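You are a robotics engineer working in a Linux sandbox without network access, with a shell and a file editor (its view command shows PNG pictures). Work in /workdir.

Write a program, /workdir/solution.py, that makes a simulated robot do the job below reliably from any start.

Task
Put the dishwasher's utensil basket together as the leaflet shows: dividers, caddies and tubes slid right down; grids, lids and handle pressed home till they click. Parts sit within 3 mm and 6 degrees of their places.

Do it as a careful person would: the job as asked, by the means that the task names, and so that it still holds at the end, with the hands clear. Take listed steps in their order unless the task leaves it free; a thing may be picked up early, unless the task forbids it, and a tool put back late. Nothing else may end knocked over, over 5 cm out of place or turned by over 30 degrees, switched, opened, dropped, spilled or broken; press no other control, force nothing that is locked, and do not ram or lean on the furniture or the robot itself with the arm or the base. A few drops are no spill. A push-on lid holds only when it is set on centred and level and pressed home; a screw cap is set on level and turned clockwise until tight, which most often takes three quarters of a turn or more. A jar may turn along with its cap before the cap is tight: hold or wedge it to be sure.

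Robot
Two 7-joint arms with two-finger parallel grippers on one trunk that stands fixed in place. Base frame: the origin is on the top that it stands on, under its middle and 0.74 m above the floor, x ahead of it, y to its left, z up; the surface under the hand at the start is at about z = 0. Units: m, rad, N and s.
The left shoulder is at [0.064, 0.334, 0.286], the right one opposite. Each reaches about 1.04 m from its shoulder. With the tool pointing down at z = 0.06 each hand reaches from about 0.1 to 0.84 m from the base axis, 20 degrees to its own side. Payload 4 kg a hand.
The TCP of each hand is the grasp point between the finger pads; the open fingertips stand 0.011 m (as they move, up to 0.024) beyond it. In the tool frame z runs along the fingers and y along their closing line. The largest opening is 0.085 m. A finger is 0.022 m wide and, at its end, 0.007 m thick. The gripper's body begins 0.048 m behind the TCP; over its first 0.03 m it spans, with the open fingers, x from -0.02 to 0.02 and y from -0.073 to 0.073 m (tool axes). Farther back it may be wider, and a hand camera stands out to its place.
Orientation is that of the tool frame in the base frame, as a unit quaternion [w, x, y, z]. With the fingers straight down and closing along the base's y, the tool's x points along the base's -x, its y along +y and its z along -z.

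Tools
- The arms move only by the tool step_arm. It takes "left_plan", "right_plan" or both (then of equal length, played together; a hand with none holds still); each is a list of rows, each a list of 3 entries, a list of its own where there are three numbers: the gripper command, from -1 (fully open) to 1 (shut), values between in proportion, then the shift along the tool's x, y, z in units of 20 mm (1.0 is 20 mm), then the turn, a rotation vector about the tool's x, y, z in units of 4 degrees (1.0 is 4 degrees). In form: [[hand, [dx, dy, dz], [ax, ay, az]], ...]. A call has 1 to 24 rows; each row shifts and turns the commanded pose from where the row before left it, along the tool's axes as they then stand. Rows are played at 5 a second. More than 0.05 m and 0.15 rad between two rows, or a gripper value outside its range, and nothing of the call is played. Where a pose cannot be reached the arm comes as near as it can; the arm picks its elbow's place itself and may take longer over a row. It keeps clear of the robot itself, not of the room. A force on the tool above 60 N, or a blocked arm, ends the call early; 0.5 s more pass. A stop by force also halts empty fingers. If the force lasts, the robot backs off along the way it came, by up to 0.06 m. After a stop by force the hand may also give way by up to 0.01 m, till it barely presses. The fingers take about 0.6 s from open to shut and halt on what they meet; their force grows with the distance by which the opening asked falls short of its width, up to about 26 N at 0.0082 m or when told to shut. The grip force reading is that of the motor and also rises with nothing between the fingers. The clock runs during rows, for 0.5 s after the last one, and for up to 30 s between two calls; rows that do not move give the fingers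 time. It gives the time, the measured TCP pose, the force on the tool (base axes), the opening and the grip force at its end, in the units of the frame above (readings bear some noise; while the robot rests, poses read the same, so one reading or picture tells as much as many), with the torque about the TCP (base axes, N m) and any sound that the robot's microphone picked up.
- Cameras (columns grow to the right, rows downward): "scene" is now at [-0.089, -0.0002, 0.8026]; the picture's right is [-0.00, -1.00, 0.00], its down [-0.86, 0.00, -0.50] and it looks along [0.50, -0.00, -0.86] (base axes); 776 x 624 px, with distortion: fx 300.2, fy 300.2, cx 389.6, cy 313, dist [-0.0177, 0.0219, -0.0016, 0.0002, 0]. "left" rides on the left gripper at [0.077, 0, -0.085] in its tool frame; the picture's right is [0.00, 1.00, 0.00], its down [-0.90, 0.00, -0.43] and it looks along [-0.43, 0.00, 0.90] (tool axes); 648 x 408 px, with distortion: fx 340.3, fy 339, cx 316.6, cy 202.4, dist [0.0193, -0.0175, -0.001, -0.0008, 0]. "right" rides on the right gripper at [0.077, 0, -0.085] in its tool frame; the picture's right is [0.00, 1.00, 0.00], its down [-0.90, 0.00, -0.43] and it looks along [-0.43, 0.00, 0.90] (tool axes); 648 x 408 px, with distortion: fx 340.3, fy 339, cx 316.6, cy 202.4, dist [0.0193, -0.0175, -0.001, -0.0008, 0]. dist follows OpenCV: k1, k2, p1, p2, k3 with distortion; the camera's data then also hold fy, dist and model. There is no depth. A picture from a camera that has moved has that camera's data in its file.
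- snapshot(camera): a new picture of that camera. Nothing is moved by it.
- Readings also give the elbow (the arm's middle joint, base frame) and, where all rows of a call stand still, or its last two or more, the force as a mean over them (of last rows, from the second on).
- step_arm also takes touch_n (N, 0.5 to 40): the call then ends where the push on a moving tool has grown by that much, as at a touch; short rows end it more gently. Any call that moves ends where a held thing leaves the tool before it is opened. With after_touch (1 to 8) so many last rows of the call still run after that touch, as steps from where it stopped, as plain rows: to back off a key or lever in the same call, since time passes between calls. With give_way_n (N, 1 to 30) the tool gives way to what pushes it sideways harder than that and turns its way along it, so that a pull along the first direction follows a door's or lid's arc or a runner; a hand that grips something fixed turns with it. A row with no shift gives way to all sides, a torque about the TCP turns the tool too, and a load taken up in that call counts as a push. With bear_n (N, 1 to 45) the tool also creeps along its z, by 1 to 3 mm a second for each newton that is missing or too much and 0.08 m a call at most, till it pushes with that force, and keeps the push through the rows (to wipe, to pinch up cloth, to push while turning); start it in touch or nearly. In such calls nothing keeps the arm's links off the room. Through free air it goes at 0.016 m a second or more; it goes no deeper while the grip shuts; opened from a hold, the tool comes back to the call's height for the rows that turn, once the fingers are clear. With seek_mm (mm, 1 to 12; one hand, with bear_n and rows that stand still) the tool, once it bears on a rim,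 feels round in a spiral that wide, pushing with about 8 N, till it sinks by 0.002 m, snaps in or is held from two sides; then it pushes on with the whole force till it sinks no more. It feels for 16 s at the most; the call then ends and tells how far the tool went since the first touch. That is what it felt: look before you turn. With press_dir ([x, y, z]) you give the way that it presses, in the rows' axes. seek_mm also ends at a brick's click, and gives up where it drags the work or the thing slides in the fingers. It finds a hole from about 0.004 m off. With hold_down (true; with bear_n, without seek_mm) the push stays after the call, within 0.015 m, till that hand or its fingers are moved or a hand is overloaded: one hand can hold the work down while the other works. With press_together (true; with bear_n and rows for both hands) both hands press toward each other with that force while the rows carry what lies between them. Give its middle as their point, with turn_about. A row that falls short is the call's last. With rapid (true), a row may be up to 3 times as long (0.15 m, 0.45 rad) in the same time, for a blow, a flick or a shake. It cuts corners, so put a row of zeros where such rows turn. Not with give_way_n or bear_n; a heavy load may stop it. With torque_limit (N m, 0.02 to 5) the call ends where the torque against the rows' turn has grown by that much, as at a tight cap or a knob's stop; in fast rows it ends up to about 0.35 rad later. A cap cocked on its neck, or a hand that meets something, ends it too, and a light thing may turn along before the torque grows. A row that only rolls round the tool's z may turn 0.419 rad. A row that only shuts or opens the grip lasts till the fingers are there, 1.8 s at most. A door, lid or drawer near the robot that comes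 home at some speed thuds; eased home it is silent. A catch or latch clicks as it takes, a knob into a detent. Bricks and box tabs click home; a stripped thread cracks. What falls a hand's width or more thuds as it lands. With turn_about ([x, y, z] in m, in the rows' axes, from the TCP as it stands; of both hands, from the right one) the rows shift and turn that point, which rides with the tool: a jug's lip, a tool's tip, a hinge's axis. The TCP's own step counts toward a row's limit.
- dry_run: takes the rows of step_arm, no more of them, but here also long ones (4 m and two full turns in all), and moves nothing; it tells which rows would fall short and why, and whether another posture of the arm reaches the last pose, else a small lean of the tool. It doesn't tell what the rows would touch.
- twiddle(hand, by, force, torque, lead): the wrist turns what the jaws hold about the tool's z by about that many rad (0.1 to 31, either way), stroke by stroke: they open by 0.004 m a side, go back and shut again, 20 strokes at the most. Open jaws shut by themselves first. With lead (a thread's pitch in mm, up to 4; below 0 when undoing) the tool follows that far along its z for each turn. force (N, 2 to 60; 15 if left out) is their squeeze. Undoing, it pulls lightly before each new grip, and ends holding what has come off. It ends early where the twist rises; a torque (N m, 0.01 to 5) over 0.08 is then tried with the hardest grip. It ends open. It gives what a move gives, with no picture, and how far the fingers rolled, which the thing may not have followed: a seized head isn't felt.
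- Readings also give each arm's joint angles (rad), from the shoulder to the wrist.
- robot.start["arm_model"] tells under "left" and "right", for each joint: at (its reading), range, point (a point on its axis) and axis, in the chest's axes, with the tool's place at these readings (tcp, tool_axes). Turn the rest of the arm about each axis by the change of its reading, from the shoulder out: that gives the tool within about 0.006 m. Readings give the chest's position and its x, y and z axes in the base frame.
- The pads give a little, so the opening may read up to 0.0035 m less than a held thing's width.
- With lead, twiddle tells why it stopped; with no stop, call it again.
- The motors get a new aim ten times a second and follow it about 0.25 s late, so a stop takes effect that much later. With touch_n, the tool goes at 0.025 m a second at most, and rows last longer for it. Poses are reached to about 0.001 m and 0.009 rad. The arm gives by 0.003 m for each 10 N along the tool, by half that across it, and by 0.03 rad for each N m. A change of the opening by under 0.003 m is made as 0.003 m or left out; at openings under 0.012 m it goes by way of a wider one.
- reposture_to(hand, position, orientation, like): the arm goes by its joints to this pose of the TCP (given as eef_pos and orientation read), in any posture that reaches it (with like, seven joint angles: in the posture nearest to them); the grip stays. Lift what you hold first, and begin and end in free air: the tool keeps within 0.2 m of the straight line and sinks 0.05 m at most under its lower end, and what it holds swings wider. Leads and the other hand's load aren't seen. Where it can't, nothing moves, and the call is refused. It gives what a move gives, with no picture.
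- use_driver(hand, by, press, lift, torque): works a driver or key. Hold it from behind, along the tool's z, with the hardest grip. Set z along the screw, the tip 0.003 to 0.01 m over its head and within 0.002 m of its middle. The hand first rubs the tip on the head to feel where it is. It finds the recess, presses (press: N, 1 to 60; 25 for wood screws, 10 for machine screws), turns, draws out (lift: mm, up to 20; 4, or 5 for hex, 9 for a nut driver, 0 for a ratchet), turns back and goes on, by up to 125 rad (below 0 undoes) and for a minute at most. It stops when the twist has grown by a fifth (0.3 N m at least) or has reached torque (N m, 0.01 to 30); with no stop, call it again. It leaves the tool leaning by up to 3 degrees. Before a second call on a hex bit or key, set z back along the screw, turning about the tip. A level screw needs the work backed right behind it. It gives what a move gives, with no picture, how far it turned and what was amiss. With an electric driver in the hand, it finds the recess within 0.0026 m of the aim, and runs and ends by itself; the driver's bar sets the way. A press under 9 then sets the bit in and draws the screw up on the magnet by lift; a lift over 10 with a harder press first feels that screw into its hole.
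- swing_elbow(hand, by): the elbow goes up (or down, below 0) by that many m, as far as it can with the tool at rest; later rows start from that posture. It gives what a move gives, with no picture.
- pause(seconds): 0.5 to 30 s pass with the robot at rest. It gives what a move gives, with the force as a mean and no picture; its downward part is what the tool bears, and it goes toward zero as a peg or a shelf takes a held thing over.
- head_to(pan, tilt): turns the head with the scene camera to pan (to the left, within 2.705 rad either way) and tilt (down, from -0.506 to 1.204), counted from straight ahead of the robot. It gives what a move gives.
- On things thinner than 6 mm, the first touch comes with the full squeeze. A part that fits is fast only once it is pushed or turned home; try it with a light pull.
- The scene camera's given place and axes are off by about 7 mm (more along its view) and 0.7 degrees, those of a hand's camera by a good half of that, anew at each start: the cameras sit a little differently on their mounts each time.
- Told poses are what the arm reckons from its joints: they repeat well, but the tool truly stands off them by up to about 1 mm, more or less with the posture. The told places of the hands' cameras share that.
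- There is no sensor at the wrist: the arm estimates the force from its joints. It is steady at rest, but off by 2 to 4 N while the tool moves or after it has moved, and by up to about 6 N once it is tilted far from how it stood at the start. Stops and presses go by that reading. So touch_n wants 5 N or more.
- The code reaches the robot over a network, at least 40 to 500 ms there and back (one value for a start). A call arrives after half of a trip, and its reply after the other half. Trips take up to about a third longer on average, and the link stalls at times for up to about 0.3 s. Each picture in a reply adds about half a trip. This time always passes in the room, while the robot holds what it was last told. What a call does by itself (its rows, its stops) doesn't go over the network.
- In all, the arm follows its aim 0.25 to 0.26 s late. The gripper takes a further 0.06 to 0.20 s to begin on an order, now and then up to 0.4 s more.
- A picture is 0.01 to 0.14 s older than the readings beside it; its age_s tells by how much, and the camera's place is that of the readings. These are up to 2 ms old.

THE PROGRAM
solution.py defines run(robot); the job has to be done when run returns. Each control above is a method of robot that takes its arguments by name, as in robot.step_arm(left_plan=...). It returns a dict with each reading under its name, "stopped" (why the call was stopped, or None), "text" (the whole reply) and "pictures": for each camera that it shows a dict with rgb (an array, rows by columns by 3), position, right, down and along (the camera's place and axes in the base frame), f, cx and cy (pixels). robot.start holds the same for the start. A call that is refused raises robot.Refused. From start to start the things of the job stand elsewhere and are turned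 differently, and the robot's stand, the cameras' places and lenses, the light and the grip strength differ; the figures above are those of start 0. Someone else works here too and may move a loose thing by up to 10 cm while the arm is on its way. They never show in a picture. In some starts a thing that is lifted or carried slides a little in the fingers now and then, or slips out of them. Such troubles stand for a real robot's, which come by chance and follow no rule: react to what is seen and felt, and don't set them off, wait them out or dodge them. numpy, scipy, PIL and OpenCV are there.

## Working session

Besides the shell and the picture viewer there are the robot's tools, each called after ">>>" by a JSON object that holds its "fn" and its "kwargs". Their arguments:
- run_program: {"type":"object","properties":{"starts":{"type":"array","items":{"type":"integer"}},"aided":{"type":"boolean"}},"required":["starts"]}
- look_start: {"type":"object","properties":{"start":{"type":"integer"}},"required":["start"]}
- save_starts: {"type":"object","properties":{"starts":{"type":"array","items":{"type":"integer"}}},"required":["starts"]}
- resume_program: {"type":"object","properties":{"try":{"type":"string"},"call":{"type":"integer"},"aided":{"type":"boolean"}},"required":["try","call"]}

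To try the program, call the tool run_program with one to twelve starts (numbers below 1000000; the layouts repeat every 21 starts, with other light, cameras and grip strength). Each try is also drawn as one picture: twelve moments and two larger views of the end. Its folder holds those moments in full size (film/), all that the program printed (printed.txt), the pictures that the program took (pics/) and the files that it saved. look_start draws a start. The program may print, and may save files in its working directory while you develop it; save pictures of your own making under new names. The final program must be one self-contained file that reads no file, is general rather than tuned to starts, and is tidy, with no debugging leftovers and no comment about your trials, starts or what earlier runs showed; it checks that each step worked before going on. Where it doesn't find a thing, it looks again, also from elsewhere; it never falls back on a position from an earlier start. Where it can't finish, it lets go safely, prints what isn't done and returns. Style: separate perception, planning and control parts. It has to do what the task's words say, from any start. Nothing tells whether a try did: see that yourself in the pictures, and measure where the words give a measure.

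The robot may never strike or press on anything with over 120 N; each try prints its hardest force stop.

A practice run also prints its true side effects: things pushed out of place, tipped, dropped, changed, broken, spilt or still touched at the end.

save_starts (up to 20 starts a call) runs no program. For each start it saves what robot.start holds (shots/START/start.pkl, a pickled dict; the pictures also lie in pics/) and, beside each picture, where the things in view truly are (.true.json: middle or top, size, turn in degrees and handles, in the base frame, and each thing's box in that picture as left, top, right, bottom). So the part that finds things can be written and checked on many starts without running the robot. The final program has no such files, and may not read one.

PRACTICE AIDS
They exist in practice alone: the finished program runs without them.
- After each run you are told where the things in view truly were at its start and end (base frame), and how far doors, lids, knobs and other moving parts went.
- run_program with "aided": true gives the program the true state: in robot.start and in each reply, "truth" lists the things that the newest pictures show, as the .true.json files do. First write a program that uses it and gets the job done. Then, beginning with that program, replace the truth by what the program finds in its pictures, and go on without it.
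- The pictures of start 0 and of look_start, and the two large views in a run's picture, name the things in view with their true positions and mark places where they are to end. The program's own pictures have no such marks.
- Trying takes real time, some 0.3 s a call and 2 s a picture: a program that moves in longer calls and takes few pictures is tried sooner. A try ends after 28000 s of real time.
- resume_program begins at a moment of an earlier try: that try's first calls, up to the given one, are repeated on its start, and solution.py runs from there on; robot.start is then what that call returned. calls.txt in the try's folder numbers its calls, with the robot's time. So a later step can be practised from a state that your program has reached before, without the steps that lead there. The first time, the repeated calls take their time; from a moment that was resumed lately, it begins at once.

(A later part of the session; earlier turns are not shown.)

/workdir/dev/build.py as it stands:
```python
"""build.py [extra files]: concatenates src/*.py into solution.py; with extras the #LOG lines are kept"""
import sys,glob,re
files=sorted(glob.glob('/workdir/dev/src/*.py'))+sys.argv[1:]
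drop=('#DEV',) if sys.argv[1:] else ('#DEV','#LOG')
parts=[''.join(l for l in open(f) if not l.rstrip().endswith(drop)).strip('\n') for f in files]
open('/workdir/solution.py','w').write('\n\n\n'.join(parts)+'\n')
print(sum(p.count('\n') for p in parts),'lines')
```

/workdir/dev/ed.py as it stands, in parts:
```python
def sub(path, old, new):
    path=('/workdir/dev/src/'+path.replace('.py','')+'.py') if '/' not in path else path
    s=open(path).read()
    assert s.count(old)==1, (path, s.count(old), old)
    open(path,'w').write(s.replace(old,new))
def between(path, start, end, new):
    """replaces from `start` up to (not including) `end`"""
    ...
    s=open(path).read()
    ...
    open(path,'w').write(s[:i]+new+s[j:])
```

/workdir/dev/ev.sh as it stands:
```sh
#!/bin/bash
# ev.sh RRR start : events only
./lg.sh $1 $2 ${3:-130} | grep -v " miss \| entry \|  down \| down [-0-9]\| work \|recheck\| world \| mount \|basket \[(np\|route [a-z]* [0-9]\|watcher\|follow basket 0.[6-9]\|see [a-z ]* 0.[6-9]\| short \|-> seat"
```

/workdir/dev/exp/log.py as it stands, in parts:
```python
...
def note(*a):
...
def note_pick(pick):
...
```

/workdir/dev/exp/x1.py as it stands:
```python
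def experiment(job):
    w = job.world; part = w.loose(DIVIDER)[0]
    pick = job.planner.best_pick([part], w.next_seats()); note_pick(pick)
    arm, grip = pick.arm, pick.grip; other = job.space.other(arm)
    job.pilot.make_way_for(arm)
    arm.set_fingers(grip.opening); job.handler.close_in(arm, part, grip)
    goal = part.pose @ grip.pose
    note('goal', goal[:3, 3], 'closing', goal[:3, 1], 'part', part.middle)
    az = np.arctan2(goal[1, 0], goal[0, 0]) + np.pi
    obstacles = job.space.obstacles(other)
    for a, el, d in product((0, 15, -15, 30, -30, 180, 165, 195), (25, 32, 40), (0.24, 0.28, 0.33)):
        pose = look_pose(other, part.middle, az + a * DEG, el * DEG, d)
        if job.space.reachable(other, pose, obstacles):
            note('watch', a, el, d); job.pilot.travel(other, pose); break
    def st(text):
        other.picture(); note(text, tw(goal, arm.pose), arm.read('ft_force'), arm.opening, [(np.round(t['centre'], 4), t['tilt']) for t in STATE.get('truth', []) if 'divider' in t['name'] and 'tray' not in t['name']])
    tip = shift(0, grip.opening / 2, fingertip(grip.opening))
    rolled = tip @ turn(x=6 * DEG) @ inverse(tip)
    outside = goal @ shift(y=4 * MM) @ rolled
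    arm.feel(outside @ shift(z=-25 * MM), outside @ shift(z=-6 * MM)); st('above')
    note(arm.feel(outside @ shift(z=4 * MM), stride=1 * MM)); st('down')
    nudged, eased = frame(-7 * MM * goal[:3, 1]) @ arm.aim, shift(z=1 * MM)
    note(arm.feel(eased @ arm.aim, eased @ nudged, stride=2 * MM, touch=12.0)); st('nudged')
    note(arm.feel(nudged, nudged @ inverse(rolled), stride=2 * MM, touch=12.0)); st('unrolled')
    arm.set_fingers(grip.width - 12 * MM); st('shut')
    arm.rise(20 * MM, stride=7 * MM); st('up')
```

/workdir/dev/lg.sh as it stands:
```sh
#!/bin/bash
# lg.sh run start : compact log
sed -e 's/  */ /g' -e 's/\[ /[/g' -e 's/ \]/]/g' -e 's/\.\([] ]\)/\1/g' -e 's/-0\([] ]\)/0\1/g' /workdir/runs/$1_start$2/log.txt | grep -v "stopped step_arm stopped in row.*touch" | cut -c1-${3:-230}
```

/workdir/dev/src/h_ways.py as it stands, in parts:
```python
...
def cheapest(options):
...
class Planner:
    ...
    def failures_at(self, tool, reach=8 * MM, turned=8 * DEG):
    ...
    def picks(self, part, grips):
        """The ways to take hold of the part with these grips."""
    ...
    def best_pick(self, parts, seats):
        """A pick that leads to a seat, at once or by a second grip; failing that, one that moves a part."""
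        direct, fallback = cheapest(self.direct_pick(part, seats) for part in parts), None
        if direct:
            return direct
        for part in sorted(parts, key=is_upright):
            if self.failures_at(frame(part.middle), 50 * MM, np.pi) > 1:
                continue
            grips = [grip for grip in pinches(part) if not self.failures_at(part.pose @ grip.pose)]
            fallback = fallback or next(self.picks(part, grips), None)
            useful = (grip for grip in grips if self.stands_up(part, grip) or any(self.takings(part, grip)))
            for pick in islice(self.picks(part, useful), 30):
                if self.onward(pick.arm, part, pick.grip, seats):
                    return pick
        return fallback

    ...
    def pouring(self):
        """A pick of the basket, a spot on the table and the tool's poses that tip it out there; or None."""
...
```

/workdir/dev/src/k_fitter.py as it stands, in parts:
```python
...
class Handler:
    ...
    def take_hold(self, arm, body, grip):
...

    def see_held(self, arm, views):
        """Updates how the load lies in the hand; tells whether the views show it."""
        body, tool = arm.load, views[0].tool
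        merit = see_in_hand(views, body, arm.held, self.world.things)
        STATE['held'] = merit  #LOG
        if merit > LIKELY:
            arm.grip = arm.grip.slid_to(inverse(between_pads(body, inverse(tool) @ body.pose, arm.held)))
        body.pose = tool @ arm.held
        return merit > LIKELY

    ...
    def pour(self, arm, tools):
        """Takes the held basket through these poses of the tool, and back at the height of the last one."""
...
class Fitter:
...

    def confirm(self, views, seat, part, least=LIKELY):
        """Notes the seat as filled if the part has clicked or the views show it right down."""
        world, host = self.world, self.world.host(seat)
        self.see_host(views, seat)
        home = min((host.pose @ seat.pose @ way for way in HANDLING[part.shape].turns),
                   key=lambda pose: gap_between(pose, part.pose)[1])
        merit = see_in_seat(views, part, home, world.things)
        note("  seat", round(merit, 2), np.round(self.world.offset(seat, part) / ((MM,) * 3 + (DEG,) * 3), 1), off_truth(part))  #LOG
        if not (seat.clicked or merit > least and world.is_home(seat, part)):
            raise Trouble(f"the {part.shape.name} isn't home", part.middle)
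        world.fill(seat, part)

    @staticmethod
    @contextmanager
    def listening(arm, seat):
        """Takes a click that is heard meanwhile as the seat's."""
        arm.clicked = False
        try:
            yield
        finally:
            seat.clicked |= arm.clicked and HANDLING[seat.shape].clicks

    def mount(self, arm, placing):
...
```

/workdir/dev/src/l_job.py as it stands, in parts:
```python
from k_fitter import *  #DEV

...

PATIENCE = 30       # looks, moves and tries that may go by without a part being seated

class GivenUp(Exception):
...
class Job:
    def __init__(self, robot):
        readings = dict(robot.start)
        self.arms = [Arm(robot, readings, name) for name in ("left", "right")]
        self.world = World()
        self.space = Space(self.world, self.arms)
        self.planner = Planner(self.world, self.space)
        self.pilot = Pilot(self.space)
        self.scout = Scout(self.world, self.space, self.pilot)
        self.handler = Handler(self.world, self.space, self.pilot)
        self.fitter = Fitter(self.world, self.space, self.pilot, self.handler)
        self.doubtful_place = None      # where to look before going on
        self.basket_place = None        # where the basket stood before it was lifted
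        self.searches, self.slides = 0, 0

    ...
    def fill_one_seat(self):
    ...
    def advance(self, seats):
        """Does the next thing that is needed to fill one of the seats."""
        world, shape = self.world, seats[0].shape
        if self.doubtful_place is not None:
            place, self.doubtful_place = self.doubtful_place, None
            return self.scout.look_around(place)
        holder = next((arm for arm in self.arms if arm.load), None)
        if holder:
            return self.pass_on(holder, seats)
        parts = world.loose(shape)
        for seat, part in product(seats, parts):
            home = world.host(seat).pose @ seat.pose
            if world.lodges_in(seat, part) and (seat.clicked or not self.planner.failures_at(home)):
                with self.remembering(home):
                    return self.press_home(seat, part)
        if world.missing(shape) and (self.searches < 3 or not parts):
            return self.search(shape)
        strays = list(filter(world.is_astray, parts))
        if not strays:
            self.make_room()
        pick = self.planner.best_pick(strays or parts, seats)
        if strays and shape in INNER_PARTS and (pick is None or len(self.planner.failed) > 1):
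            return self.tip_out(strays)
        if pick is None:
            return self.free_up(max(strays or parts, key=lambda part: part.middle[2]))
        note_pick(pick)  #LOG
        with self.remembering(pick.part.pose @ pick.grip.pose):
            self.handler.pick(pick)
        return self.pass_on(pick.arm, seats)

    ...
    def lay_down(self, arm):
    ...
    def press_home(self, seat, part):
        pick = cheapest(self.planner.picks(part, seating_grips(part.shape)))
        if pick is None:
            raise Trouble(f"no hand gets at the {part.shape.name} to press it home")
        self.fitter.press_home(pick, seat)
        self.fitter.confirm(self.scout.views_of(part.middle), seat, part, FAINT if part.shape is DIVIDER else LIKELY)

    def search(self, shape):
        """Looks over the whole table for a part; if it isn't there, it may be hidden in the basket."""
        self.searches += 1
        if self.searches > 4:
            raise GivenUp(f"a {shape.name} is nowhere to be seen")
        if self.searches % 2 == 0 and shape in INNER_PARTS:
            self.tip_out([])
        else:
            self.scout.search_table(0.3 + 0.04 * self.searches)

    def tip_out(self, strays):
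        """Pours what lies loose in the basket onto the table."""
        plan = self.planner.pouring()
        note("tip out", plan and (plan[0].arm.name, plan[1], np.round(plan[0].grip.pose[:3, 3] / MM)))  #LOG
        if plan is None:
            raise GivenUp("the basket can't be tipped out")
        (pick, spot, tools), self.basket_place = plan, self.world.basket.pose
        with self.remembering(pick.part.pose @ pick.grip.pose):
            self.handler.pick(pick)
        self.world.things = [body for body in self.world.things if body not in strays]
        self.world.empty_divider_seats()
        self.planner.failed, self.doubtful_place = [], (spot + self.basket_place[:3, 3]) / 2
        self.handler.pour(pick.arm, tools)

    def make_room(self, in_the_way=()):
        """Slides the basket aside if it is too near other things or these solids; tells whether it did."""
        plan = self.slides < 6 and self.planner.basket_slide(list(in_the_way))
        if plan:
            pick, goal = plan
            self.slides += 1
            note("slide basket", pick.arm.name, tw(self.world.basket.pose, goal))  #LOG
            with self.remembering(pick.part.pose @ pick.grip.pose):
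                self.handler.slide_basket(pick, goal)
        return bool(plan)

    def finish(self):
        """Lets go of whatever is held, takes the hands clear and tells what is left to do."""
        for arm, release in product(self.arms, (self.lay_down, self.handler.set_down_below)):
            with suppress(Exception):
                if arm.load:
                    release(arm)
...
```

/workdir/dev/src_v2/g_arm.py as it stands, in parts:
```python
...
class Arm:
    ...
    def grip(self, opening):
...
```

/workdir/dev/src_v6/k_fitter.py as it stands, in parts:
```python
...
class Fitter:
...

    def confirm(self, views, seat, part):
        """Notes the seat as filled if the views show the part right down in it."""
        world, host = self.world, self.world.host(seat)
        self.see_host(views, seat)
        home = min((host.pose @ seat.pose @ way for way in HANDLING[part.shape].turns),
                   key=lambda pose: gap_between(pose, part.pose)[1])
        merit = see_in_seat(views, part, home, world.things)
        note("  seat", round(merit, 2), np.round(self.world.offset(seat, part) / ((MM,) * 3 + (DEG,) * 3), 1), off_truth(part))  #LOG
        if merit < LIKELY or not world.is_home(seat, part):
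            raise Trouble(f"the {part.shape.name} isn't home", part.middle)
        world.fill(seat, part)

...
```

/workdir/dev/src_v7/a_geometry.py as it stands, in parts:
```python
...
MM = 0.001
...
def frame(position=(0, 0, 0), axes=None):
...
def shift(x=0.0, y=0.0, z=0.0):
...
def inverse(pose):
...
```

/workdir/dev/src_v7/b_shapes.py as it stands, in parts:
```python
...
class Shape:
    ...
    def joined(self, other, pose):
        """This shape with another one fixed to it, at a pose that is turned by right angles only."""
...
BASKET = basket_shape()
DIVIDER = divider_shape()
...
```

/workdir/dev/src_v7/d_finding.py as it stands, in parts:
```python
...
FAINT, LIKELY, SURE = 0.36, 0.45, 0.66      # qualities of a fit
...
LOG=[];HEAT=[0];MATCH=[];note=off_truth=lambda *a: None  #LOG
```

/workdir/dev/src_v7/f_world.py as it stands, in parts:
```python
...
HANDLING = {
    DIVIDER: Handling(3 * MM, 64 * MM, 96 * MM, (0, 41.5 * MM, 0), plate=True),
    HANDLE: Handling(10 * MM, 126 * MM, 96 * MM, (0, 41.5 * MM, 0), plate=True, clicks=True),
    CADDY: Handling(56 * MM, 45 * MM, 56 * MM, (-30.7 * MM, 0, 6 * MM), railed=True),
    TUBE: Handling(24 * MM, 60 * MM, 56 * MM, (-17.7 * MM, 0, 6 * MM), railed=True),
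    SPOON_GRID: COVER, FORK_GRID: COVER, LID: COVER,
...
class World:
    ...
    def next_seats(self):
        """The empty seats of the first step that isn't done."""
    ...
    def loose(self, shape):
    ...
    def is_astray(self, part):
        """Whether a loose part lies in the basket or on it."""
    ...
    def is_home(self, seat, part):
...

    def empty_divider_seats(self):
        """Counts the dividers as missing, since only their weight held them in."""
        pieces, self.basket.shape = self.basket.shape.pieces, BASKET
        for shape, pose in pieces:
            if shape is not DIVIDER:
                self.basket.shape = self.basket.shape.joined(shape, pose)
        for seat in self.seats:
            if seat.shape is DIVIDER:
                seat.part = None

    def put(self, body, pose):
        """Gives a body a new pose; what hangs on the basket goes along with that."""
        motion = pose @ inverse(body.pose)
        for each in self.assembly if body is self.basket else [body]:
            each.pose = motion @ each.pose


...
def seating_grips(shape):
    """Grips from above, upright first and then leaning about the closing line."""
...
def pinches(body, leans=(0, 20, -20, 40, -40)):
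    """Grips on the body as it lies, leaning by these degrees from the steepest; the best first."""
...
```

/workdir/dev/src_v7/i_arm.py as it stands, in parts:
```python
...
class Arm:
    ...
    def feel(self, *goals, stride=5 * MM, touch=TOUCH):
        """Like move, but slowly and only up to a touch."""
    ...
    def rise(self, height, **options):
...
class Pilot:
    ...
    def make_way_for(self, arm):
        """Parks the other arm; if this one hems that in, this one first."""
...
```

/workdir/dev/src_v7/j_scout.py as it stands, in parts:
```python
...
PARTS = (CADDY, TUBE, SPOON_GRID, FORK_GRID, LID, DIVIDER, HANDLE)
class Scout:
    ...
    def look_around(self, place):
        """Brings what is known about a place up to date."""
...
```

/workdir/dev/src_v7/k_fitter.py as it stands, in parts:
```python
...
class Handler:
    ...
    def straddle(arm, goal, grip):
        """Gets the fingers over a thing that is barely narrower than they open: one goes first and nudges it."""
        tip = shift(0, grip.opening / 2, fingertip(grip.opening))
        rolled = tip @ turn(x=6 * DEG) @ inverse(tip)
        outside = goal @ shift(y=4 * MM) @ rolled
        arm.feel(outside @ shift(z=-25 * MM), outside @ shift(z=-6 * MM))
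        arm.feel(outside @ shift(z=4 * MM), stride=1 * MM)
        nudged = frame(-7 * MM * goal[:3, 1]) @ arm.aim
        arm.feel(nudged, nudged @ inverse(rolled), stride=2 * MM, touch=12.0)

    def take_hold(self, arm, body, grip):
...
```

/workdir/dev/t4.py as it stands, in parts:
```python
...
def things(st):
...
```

View /tmp/o.png

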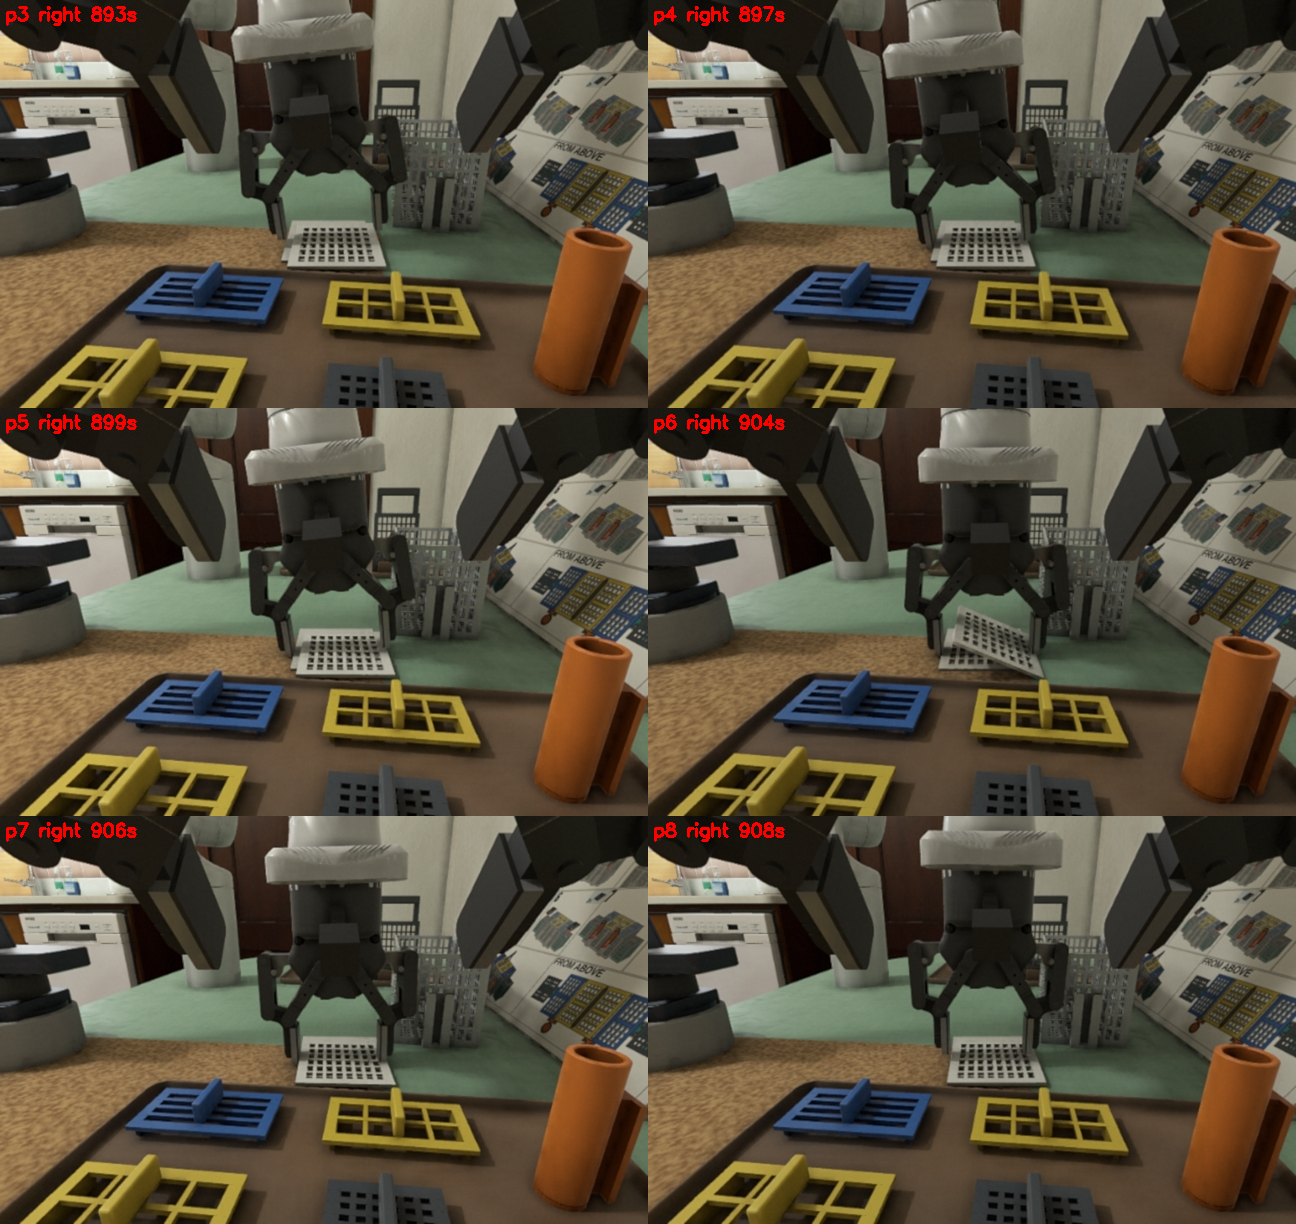

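```bash
cd /workdir/dev && grep -n "def joined" -A12 src/b_shapes.py && grep -n "pieces" src/*.py && python3 - <<'EOF'
from ed import *
sub('k_fitter', """        nudged, eased = frame(-7 * MM * goal[:3, 1]) @ arm.aim, shift(z=1 * MM)
        arm.feel(eased @ arm.aim, eased @ nudged, nudged, nudged @ inverse(rolled), stride=2 * MM, touch=12.0)
""", """        nudged = frame(-7 * MM * goal[:3, 1]) @ arm.aim
        arm.feel(nudged, nudged @ inverse(rolled), stride=2 * MM, touch=12.0)
""")
sub('h_ways', """            grips = [grip for grip in pinches(part) if not self.failures_at(part.pose @ grip.pose)]
            fallback""", """            grips = [grip for grip in pinches(part) if not self.failures_at(part.pose @ grip.pose, 20 * MM)]
            fallback""")
between('f_world', "    def empty_divider_seats(self):", "    def put(self", '''    def vacate(self, seat):
        """Notes the part in one of the basket's seats as loose again, and gives it."""
        pieces, self.basket.shape = self.basket.shape.pieces, BASKET
        for shape, pose in pieces:
            if pose is not seat.pose:
                self.basket.shape = self.basket.shape.joined(shape, pose)
        part, seat.part = seat.part, None
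        part.pose = self.basket.pose @ seat.pose
        self.things.append(part)
        return part

''')
sub('k_fitter', """    def see_held(self, arm, views):
""", '''    def draw_out(self, pick):
        """Takes a part out of its slot, going by where the basket is seen."""
        arm, basket = pick.arm, self.world.basket
        self.pilot.make_way_for(arm)
        self.take_hold(arm, basket, replace(pick.grip, pose=inverse(basket.pose) @ pick.part.pose @ pick.grip.pose))
        arm.load, arm.grip = pick.part, pick.grip
        arm.rise(HANDLING[pick.part.shape].mouth + 10 * MM, stride=7 * MM)

    def see_held(self, arm, views):
''')
between('l_job', "    def tip_out(self, strays):", "    def make_room(", '''    def tip_out(self, strays):
        """Pours what lies loose in the basket onto the table."""
        for seat in [seat for seat in self.world.seats if seat.part and seat.shape is DIVIDER]:
            part = self.world.vacate(seat)
            if not self.lay_aside(part):
                strays = [*strays, part]
        plan = self.planner.pouring()
        note("tip out", plan and (plan[0].arm.name, plan[1], np.round(plan[0].grip.pose[:3, 3] / MM)))  #LOG
        if plan is None:
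            raise GivenUp("the basket can't be tipped out")
        (pick, spot, tools), self.basket_place = plan, self.world.basket.pose
        with self.remembering(pick.part.pose @ pick.grip.pose):
            self.handler.pick(pick)
        self.world.things = [body for body in self.world.things if body not in strays]
        self.planner.failed, self.doubtful_place = [], (spot + self.basket_place[:3, 3]) / 2
        self.handler.pour(pick.arm, tools)

    def lay_aside(self, divider):
        """Takes a divider from its slot to the table, lest it fall out on another part; tells whether it did."""
        grips = [grip for grip in seating_grips(DIVIDER) if not self.planner.failures_at(divider.pose @ grip.pose, 30 * MM, np.pi)]
        pick = cheapest(self.planner.picks(divider, grips))
        if pick:
            note_pick(pick)  #LOG
            with self.remembering(divider.pose @ pick.grip.pose):
                self.handler.draw_out(pick)
            self.lay_down(pick.arm)
            self.look_again()
        return bool(pick)

''')
sub('l_job', """        if self.doubtful_place is not None:
            place, self.doubtful_place = self.doubtful_place, None
            return self.scout.look_around(place)
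""", """        if self.doubtful_place is not None:
            return self.look_again()
""")
sub('l_job', """    @contextmanager
    def remembering""", """    def look_again(self):
        place, self.doubtful_place = self.doubtful_place, None
        self.scout.look_around(place)

    @contextmanager
    def remembering""")
sub('l_job', "PATIENCE = 30 ", "PATIENCE = 40 ")
EOF
grep -n "" ../runs/031_start9/calls.txt | sed -n '132,138p'
```

```text
101:    def joined(self, other, pose):
102-        """This shape with another one fixed to it, at a pose that is turned by right angles only."""
103-        whole, axes = copy(self), pose[:3, :3].T
104-        whole.colours, whole.pieces = tuple(dict.fromkeys(self.colours + other.colours)), [*self.pieces, (other, pose)]
105-        whole.add(hull=np.sort(apply(pose, other.hull), axis=1), bars=np.sort(apply(pose, other.bars), axis=1),
106-                  points=apply(pose, other.points), directions=other.directions @ axes,
107-                  normals=other.normals @ axes, outer=other.outer, smooth=other.smooth,
108-                  face_points=apply(pose, other.face_points), face_normals=other.face_normals @ axes)
109-        whole.measure()
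110-        return whole
111-
112-    def add(self, **values):
113-        for name, added in values.items():
src/b_shapes.py:82:        self.pieces = []        # shapes that have been joined to it, with their poses
src/b_shapes.py:104:        whole.colours, whole.pieces = tuple(dict.fromkeys(self.colours + other.colours)), [*self.pieces, (other, pose)]
src/d_finding.py:357:    seated = [Body(piece, basket.pose @ pose) for piece, pose in basket.shape.pieces]
src/f_world.py:118:        pieces, self.basket.shape = self.basket.shape.pieces, BASKET
src/f_world.py:119:        for shape, pose in pieces:
src/i_arm.py:164:        for pieces in (1, 2, 5):
src/i_arm.py:169:            route = [joints for ends in zip([arm.joints, *route], route) for joints in np.linspace(*ends, pieces + 1)[1:]]
132:132 318.4 s pause
133:133 318.4 s snapshot
134:134 323.2 s reposture_to
135:135 324.3 s pause
136:136 324.4 s snapshot
137:137 343.6 s reposture_to
138:138 345.3 s step_arm
```

```bash
cd /workdir/dev && python3 - <<'EOF'
from ed import *
between('l_job', "    def tip_out(self, strays):", "    def make_room(", '''    def tip_out(self):
        """Pours what lies loose in the basket onto the table."""
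        world = self.world
        for seat in [seat for seat in world.seats if seat.part and seat.shape is DIVIDER]:
            self.lay_aside(world.vacate(seat))
        strays = [part for shape in PARTS for part in world.loose(shape) if world.is_astray(part)]
        plan = self.planner.pouring()
        note("tip out", plan and (plan[0].arm.name, plan[1], np.round(plan[0].grip.pose[:3, 3] / MM)))  #LOG
        if plan is None:
            raise GivenUp("the basket can't be tipped out")
        (pick, spot, tools), self.basket_place = plan, world.basket.pose
        with self.remembering(pick.part.pose @ pick.grip.pose):
            self.handler.pick(pick)
        world.things = [body for body in world.things if body not in strays]
        self.planner.failed, self.doubtful_place = [], (spot + self.basket_place[:3, 3]) / 2
        self.handler.pour(pick.arm, tools)

    def lay_aside(self, divider):
        """Takes a divider from its slot to the table if a hand gets at it, lest it fall out on another part."""
        pick = cheapest(self.planner.picks(divider, seating_grips(DIVIDER)))
        if pick and not self.planner.failures_at(divider.pose, 1 * MM):
            note_pick(pick)  #LOG
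            with self.remembering(divider.pose):
                self.handler.draw_out(pick)
            self.lay_down(pick.arm)
            self.look_again()

''')
sub('l_job', "return self.tip_out(strays)", "return self.tip_out()")
sub('l_job', "self.tip_out([])", "self.tip_out()")
EOF
grep -n "failures_at(home)" src/l_job.py
```

```text
66:            if world.lodges_in(seat, part) and (seat.clicked or not self.planner.failures_at(home)):
```

```bash
cd /workdir/dev && python3 - <<'EOF'
from ed import *
between('l_job', "    def lay_aside(self, divider):", "    def make_room(", '''    def lay_aside(self, divider):
        """Takes a divider from its slot to the table if a hand gets at it, lest it fall out on another part."""
        pick = cheapest(self.planner.picks(divider, seating_grips(DIVIDER)))
        if pick:
            note_pick(pick)  #LOG
            with suppress(Trouble):
                self.handler.draw_out(pick)
            if pick.arm.load:
                self.lay_down(pick.arm)
                self.look_again()

''')
sub('l_job', """        world = self.world
        for seat in [seat for seat in world.seats if seat.part and seat.shape is DIVIDER]:""", """        world, self.tippings = self.world, self.tippings + 1
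        if self.tippings > 6:
            raise GivenUp("tipping the basket out doesn't help")
        for seat in [seat for seat in world.seats if seat.part and seat.shape is DIVIDER]:""")
sub('l_job', "self.searches, self.slides = 0, 0", "self.searches, self.slides, self.tippings = 0, 0, 0")
EOF
echo "(31,9,33,(0.43,0.15,0))" > resume.txt
cat > exp/two.py <<'EOF'
def experiment(job):
    while job.world.next_seats()[0].shape is DIVIDER:
        job.fill_one_seat()
    job.finish()
EOF
python3 build.py exp/log.py exp/resume.py exp/two.py
```

```text
3011 lines
```

>>> {"fn": "resume_program", "kwargs": {"try": "031_start9", "call": 136, "aided": true}}

```text
start 9: the program ran to its end; ended at 1014 s after 317 calls; force stops 0; side effects: none; picture: runs/034_start9/film.png
truly, at the start (base frame, m): utensil basket middle [0.438, 0.193, 0.05], turned 87.0 degrees; basket divider middle [0.4, 0.525, 0.052], turned -90.0 degrees; side caddy middle [0.291, 0.517, 0.039], turned -23.0 degrees; chopstick tube middle [0.456, -0.14, 0.044], turned -180.0 degrees; basket divider middle [0.4, 0.45, 0.052], turned -90.0 degrees; side caddy middle [0.301, 0.417, 0.039], turned 130.0 degrees; chopstick tube middle [0.456, -0.22, 0.044], turned -180.0 degrees; caddy lid middle [0.36, -0.18, 0.017], turned -90.0 degrees; fork grid middle [0.245, -0.102, 0.017], turned -90.0 degrees; spoon grid middle [0.245, -0.18, 0.017], turned -90.0 degrees; caddy lid middle [0.36, -0.258, 0.017], turned -90.0 degrees; fork grid middle [0.245, -0.258, 0.017], turned -90.0 degrees; spoon grid middle [0.37, -0.102, 0.017], turned -90.0 degrees; basket handle middle [0.4, 0.374, 0.082], turned -90.0 degrees; utensil basket leaflet middle [0.625, 0.153, 0.133], turned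 -87.0 degrees; grid tray middle [0.34, -0.18, 0.006], turned -90.0 degrees
truly, at the end (base frame, m): utensil basket middle [0.434, 0.162, 0.05], turned 87.0 degrees; basket divider middle [0.434, 0.215, 0.052], turned -93.0 degrees; side caddy middle [0.291, 0.518, 0.039], turned -23.0 degrees; chopstick tube middle [0.456, -0.14, 0.044], turned 180.0 degrees; basket divider middle [0.428, 0.111, 0.052], turned 87.0 degrees; side caddy middle [0.301, 0.417, 0.039], turned 130.0 degrees; chopstick tube middle [0.456, -0.22, 0.044], turned 180.0 degrees; caddy lid middle [0.36, -0.18, 0.017], turned -90.0 degrees; fork grid middle [0.245, -0.102, 0.017], turned -90.0 degrees; spoon grid middle [0.245, -0.18, 0.017], turned -90.0 degrees; caddy lid middle [0.36, -0.258, 0.017], turned -90.0 degrees; fork grid middle [0.245, -0.258, 0.017], turned -90.0 degrees; spoon grid middle [0.37, -0.102, 0.017], turned -90.0 degrees; basket handle middle [0.4, 0.374, 0.082], turned -90.0 degrees; checked napkin middle [0.13, -0.519, 0.017], its own corners [[0.077, -0.516, 0.025], [0.139, -0.607, 0.003], [0.106, -0.561, 0.032], [0.07, -0.408, 0.003]], 19% lying open; divider tray middle [0.34, 0.45, 0.012], turned -90.0 degrees
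Not done: spoon grid, spoon grid, fork grid, fork grid, caddy, caddy, caddy lid, caddy lid, tube, tube, handle
```

```bash
cd /workdir/dev && ./ev.sh 034 9 170
```

```text
 359.8 c16 p5 by holes 0.78 [0.428 0.139 0.036] 1 truth[-0.3, 1.5, 1.2, 0.4] tilt 51
 359.8 c16 p5 == divider left from [0.433 0.212 0.052] seat lean 0 cost 0.0
 379.6 c24 p6 gripped 0.0027 [-0.2 -0.1 -0.8 0.1 0 0.2]
 384.2 c26 p6 refused it found no way there; nothing moved
 441.3 c52 p11 by holes 0.92 [0.27 0.055 0.003] 0 truth[0.4, 0.8, 0.9, -81.2] tilt 90
 441.3 c52 p11 tip out ('right', array([0.27, 0.21, 0]), array([-13., -42., 98]))
 470.3 c60 p12 gripped 0.0069 [-0.6 0.4 0.1 0 0.1 0]
 563.6 c108 p24 by holes 0.89 [0.274 0.191 0.003] 0 truth[-0.7, 1.4, 0.7, -73.2] tilt 90
 563.6 c108 p24 -> LAY False False False
 563.6 c108 p24 basket back [0 0 0 0 0 0]
 630.8 c132 p29 == divider left from [0.269 0.055 0.002] PINCH83 lean 0 cost 3.0
 652.7 c141 p30 gripped 0.0828 [3.7 -0.9 -0.6 0.1 -0.1 0]
 653.9 c142 p30 -> HANDOVER [0.359 0.028 0.231] 100 -1.4
 679.8 c156 p33 gripped 0.0027 [0.5 0.7 -0.8 0.2 0.3 0.1]
 730.9 c185 p41 seat 0.38 [0.3 0 -0.1 -0.1 0 0.2] truth[-0.2, 0.6, -0.2, 0.2] tilt 0
 730.9 c185 p41 TROUBLE the divider isn't home
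 759.8 c199 p45 by holes 0.48 [0.428 0.112 0.053] 0 truth[-0.5, 1.0, 0.9, -0.0] tilt 0
 759.8 c199 p45 seated? divider 0.12 truth[5.5, 105.1, -0.5, -0.1] tilt 0
 759.8 c199 p45 seated? divider 0.47 truth[-0.5, 0.9, 0.9, -0.0] tilt 0
 781.1 c208 p45 pressed on False -1.2
 818.9 c222 p49 seat 0.46 [0.3 -0.4 0.2 0.1 0.1 0] truth[-1.0, 0.7, 0.1, 0.0] tilt 0
 818.9 c222 p49 == divider left from [0.274 0.192 0.002] PINCH83 lean 0 cost 4.0
 849.5 c231 p50 gripped 0.0828 [-3 -0.6 -0.4 -0.2 0 -0.1]
 850.7 c232 p50 -> HANDOVER [0.363 0.034 0.236] -96 -1.4
 856.8 c234 p50 heard thud
 856.8 c234 p50 stopped reposture_to stopped (left hand): the held thing left the tool; the commanded pose is now the measured one [-1.1 -2 0.7]
 856.8 c234 p50 TROUBLE the divider slipped out of the fingers
 880.5 c247 p54 by holes 0.91 [0.41 -0.017 0.01] 0 truth[-0.9, 0.8, 1.5, 0.4] tilt 83
 880.5 c247 p54 == divider left from [0.41 -0.017 0.01] PINCH83 lean 1 cost 3.0
 917.0 c256 p55 gripped 0.0828 [-3.6 0.3 -4 0.1 -0.2 -0.1]
 918.2 c257 p55 -> HANDOVER [0.363 0.034 0.236] -96 -1.5
 941.4 c271 p58 gripped 0.0033 [-0.8 0.4 -0.6 -0.5 0.3 0]
 949.7 c274 p58 refused it found no way there; nothing moved
1002.3 c311 p70 seat 0.67 [0.6 -0.4 0.3 0 -0.1 0] truth[0.7, 0.7, 0.2, -0.1] tilt 0
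```

```bash
cd /workdir/dev && python3 - <<'EOF'
from ed import *
sub('k_fitter', "def confirm(self, views, seat, part, least=LIKELY):", "def confirm(self, views, seat, part):")
sub('k_fitter', """        if not (seat.clicked or merit > least and world.is_home(seat, part)):
""", """        if not (seat.clicked or merit > (FAINT if part.shape is DIVIDER else LIKELY) and world.is_home(seat, part)):
""")
sub('l_job', "seat, part, FAINT if part.shape is DIVIDER else LIKELY)", "seat, part)")
EOF
echo "dict(seed=11, prob=dict(default=0.35, divider=0), when=(1,11))" > cfg.txt
python3 build.py exp/log.py exp/inject.py
```

```text
3025 lines
```

>>> {"fn": "run_program", "kwargs": {"starts": [24,25,28,35], "aided": true}}

```text
start 24: the program ran to its end; ended at 1407 s after 715 calls; force stops 0; side effects: none; picture: runs/035_start24/film.png
truly, at the start (base frame, m): utensil basket middle [0.427, 0.164, 0.05], turned -79.0 degrees; basket divider middle [0.388, 0.52, 0.052], turned -89.0 degrees; side caddy middle [0.29, 0.625, 0.035], turned -34.0 degrees; chopstick tube middle [0.456, -0.14, 0.044], turned -180.0 degrees; basket divider middle [0.389, 0.445, 0.052], turned -89.0 degrees; side caddy middle [0.224, 0.37, 0.039], turned 143.0 degrees; chopstick tube middle [0.456, -0.22, 0.044], turned -180.0 degrees; caddy lid middle [0.36, -0.18, 0.017], turned -90.0 degrees; fork grid middle [0.245, -0.102, 0.017], turned -90.0 degrees; spoon grid middle [0.245, -0.18, 0.017], turned -90.0 degrees; caddy lid middle [0.36, -0.258, 0.017], turned -90.0 degrees; fork grid middle [0.245, -0.258, 0.017], turned -90.0 degrees; spoon grid middle [0.37, -0.102, 0.017], turned -90.0 degrees; basket handle middle [0.391, 0.369, 0.082], turned -89.0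 degrees; utensil basket leaflet middle [0.637, 0.152, 0.133], turned -92.0 degrees; grid tray middle [0.34, -0.18, 0.006], turned -90.0 degrees
truly, at the end (base frame, m): utensil basket middle [0.427, 0.155, 0.05], turned -78.0 degrees; basket divider middle [0.441, 0.105, 0.052], turned -78.0 degrees; side caddy middle [0.457, 0.028, 0.035], turned -78.0 degrees; chopstick tube middle [0.361, 0.194, 0.04], turned -168.0 degrees; basket divider middle [0.42, 0.207, 0.052], turned -78.0 degrees; side caddy middle [0.404, 0.283, 0.035], turned 101.0 degrees; chopstick tube middle [0.381, 0.092, 0.04], turned -168.0 degrees; caddy lid middle [0.458, 0.024, 0.075], turned 101.0 degrees; fork grid middle [0.446, 0.079, 0.105], turned 101.0 degrees; spoon grid middle [0.425, 0.181, 0.105], turned 102.0 degrees; caddy lid middle [0.403, 0.287, 0.075], turned -79.0 degrees; fork grid middle [0.415, 0.232, 0.105], turned 102.0 degrees; spoon grid middle [0.436, 0.13, 0.105], turned -78.0 degrees; basket handle middle [0.43, 0.156, 0.082], turned 102.0 degrees; checked napkin middle [0.13, -0.519, 0.017], its own corners [[0.077, -0.516, 0.025], [0.139, -0.607, 0.003], [0.106, -0.561, 0.032], [0.07, -0.408, 0.003]], 19% lying open; divider tray middle [0.329, 0.444, 0.012], turned -89.0 degrees
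The basket is put together.

start 25: the program ran to its end; ended at 1556 s after 744 calls; force stops 0; side effects: none; picture: runs/035_start25/film.png
truly, at the start (base frame, m): utensil basket middle [0.428, 0.142, 0.05], turned -89.0 degrees; basket divider middle [0.402, 0.513, 0.052], turned -86.0 degrees; side caddy middle [0.29, 0.507, 0.039], turned 127.0 degrees; chopstick tube middle [0.456, -0.14, 0.044], turned -180.0 degrees; basket divider middle [0.407, 0.438, 0.052], turned -86.0 degrees; side caddy middle [0.325, 0.359, 0.039], turned -80.0 degrees; chopstick tube middle [0.456, -0.22, 0.044], turned -180.0 degrees; caddy lid middle [0.36, -0.18, 0.017], turned -90.0 degrees; fork grid middle [0.177, -0.102, 0.017], turned -74.0 degrees; spoon grid middle [0.245, -0.18, 0.017], turned -90.0 degrees; caddy lid middle [0.36, -0.258, 0.017], turned -90.0 degrees; fork grid middle [0.245, -0.258, 0.017], turned -90.0 degrees; spoon grid middle [0.37, -0.102, 0.017], turned -90.0 degrees; basket handle middle [0.413, 0.362, 0.082], turned -86.0 degrees; utensil basket leaflet middle [0.64, 0.239, 0.133], turned -90.0 degrees; grid tray middle [0.34, -0.18, 0.006], turned -90.0 degrees
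truly, at the end (base frame, m): utensil basket middle [0.429, 0.138, 0.05], turned -90.0 degrees; basket divider middle [0.432, 0.19, 0.052], turned -90.0 degrees; side caddy middle [0.433, 0.007, 0.035], turned -89.0 degrees; chopstick tube middle [0.371, 0.085, 0.04], turned -180.0 degrees; basket divider middle [0.433, 0.085, 0.052], turned 90.0 degrees; side caddy middle [0.432, 0.269, 0.035], turned 90.0 degrees; chopstick tube middle [0.371, 0.19, 0.04], turned -180.0 degrees; caddy lid middle [0.433, 0.003, 0.075], turned 91.0 degrees; fork grid middle [0.432, 0.216, 0.105], turned 91.0 degrees; spoon grid middle [0.432, 0.164, 0.105], turned 90.0 degrees; caddy lid middle [0.432, 0.272, 0.075], turned -90.0 degrees; fork grid middle [0.433, 0.06, 0.105], turned -90.0 degrees; spoon grid middle [0.432, 0.112, 0.105], turned -90.0 degrees; basket handle middle [0.432, 0.138, 0.082], turned -90.0 degrees; checked napkin middle [0.13, -0.519, 0.017], its own corners [[0.077, -0.516, 0.025], [0.139, -0.607, 0.003], [0.106, -0.561, 0.032], [0.07, -0.408, 0.003]], 19% lying open; divider tray middle [0.348, 0.434, 0.012], turned -86.0 degrees
The basket is put together.

start 28: the program ran to its end; ended at 1520 s after 734 calls; force stops 0; side effects: none; picture: runs/035_start28/film.png
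truly, at the start (base frame, m): utensil basket middle [0.445, 0.104, 0.05], turned -91.0 degrees; basket divider middle [0.407, 0.522, 0.052], turned -95.0 degrees; side caddy middle [0.23, 0.541, 0.039], turned -154.0 degrees; chopstick tube middle [0.441, -0.202, 0.044], turned 172.0 degrees; basket divider middle [0.4, 0.447, 0.052], turned -95.0 degrees; side caddy middle [0.248, 0.378, 0.039], turned 16.0 degrees; chopstick tube middle [0.43, -0.281, 0.044], turned 172.0 degrees; caddy lid middle [0.341, -0.228, 0.017], turned -98.0 degrees; fork grid middle [0.253, -0.158, 0.017], turned 0.0 degrees; spoon grid middle [0.145, -0.208, 0.016], turned -96.0 degrees; caddy lid middle [0.33, -0.305, 0.017], turned -98.0 degrees; fork grid middle [0.216, -0.289, 0.017], turned -98.0 degrees; spoon grid middle [0.362, -0.152, 0.017], turned -98.0 degrees; basket handle middle [0.393, 0.371, 0.082], turned -95.0 degrees; utensil basket leaflet middle [0.631, 0.199, 0.133], turned -93.0 degrees; grid tray middle [0.321, -0.225, 0.006], turned -98.0 degrees
truly, at the end (base frame, m): utensil basket middle [0.445, 0.108, 0.05], turned -91.0 degrees; basket divider middle [0.449, 0.16, 0.052], turned 89.0 degrees; side caddy middle [0.447, -0.023, 0.035], turned -91.0 degrees; chopstick tube middle [0.387, 0.057, 0.04], turned 179.0 degrees; basket divider middle [0.448, 0.055, 0.052], turned 89.0 degrees; side caddy middle [0.451, 0.238, 0.035], turned 89.0 degrees; chopstick tube middle [0.389, 0.161, 0.04], turned 179.0 degrees; caddy lid middle [0.447, -0.026, 0.075], turned -91.0 degrees; fork grid middle [0.447, 0.03, 0.105], turned 89.0 degrees; spoon grid middle [0.449, 0.134, 0.105], turned 89.0 degrees; caddy lid middle [0.451, 0.242, 0.075], turned 89.0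 degrees; fork grid middle [0.45, 0.186, 0.105], turned -91.0 degrees; spoon grid middle [0.448, 0.082, 0.105], turned -91.0 degrees; basket handle middle [0.449, 0.108, 0.082], turned 89.0 degrees; checked napkin middle [0.13, -0.519, 0.017], its own corners [[0.077, -0.516, 0.025], [0.139, -0.607, 0.003], [0.106, -0.561, 0.032], [0.07, -0.408, 0.003]], 19% lying open; divider tray middle [0.34, 0.453, 0.012], turned -95.0 degrees
The basket is put together.

start 35: the program ran to its end; ended at 1363 s after 628 calls; force stops 0; side effects: none; picture: runs/035_start35/film.png
truly, at the start (base frame, m): utensil basket middle [0.437, 0.142, 0.05], turned -78.0 degrees; basket divider middle [0.403, 0.521, 0.052], turned -90.0 degrees; side caddy middle [0.291, 0.52, 0.039], turned 8.0 degrees; chopstick tube middle [0.456, -0.14, 0.044], turned -180.0 degrees; basket divider middle [0.403, 0.446, 0.052], turned -90.0 degrees; side caddy middle [0.284, 0.407, 0.039], turned 159.0 degrees; chopstick tube middle [0.456, -0.22, 0.044], turned -180.0 degrees; caddy lid middle [0.36, -0.18, 0.017], turned -90.0 degrees; fork grid middle [0.245, -0.102, 0.017], turned -90.0 degrees; spoon grid middle [0.245, -0.18, 0.017], turned -90.0 degrees; caddy lid middle [0.36, -0.258, 0.017], turned -90.0 degrees; fork grid middle [0.245, -0.258, 0.017], turned -90.0 degrees; spoon grid middle [0.37, -0.102, 0.017], turned -90.0 degrees; basket handle middle [0.403, 0.37, 0.082], turned -90.0 degrees; utensil basket leaflet middle [0.63, 0.105, 0.133], turned -89.0 degrees; grid tray middle [0.34, -0.18, 0.006], turned -90.0 degrees
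truly, at the end (base frame, m): utensil basket middle [0.436, 0.142, 0.05], turned -78.0 degrees; basket divider middle [0.429, 0.194, 0.052], turned -78.0 degrees; side caddy middle [0.467, 0.015, 0.035], turned -77.0 degrees; chopstick tube middle [0.39, 0.08, 0.04], turned -168.0 degrees; basket divider middle [0.45, 0.092, 0.052], turned -79.0 degrees; side caddy middle [0.413, 0.271, 0.035], turned 102.0 degrees; chopstick tube middle [0.369, 0.181, 0.04], turned -168.0 degrees; caddy lid middle [0.412, 0.275, 0.075], turned -78.0 degrees; fork grid middle [0.455, 0.066, 0.105], turned 102.0 degrees; spoon grid middle [0.434, 0.168, 0.105], turned 102.0 degrees; caddy lid middle [0.467, 0.011, 0.076], turned -78.0 degrees; fork grid middle [0.423, 0.219, 0.105], turned -78.0 degrees; spoon grid middle [0.444, 0.117, 0.105], turned 102.0 degrees; basket handle middle [0.439, 0.143, 0.082], turned 102.0 degrees; checked napkin middle [0.13, -0.519, 0.017], its own corners [[0.077, -0.516, 0.025], [0.139, -0.607, 0.003], [0.106, -0.561, 0.032], [0.07, -0.408, 0.003]], 19% lying open; divider tray middle [0.343, 0.446, 0.012], turned -90.0 degrees
The basket is put together.
```

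```bash
cd /workdir/dev; cp -r src src_v8; for s in 24 25 28 35; do echo "--- $s"; grep -E "INJECT|TROUBLE|GIVEN|tip out|drag|slide basket|pressed on|Traceback|cpu" ../runs/035_start$s/log.txt | cut -c1-120; done
```

```text
--- 24
 135.4 c56 p17 slide basket left [  0. -10.   0.   0.   0.   0.]
 744.0 c388 p85 TROUBLE the caddy slipped out of the fingers
1008.9 c513 p112 INJECT caddy lid [0.404 0.288 0.089]
1012.7 c514 p112 TROUBLE the caddy lid slipped out of the fingers
1065.5 c539 p116   pressed on True -0.8
1123.3 c568 p121 INJECT tube [ 0.456 -0.14   0.176]
1127.1 c569 p121 TROUBLE the tube slipped out of the fingers
1407.2 c715 p155 cpu 158
--- 25
 557.4 c261 p60 INJECT fork grid [0.432 0.064 0.118]
 562.0 c262 p60 TROUBLE the fork grid slipped out of the fingers
 635.3 c288 p64   pressed on True -0.3
 695.3 c317 p69 INJECT fork grid [0.433 0.218 0.148]
 699.8 c318 p69 TROUBLE the fork grid slipped out of the fingers
 774.5 c342 p73   pressed on True -0.2
1050.2 c470 p100 INJECT caddy lid [ 0.361 -0.181  0.017]
1188.5 c548 p119 INJECT caddy lid [0.431 0.273 0.089]
1385.3 c667 p146 INJECT handle [0.415 0.362 0.213]
1390.0 c668 p146 TROUBLE the handle slipped out of the fingers
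1555.5 c744 p162 cpu 124
--- 28
 374.5 c163 p42 INJECT spoon grid [0.45  0.079 0.118]
 379.7 c164 p42 TROUBLE the spoon grid slipped out of the fingers
 446.6 c188 p46   pressed on True -0.1
 599.0 c271 p64 INJECT fork grid [0.449 0.026 0.118]
 603.4 c272 p64 TROUBLE the fork grid slipped out of the fingers
 675.4 c296 p68   pressed on True -0.5
 752.7 c335 p77 INJECT fork grid [0.452 0.185 0.118]
1000.2 c475 p108 INJECT caddy lid [ 0.448 -0.029  0.087]
1207.3 c599 p135 INJECT tube [0.387 0.162 0.177]
1212.3 c600 p135 TROUBLE the tube slipped out of the fingers
1519.7 c734 p166 cpu 134
--- 35
 426.6 c179 p43 TROUBLE the spoon grid isn't as it was
 940.6 c430 p91 INJECT caddy lid [0.467 0.014 0.148]
 946.7 c431 p91 TROUBLE the caddy lid slipped out of the fingers
1013.9 c449 p95   pressed on True 1.1
1362.6 c628 p135 cpu 108
```

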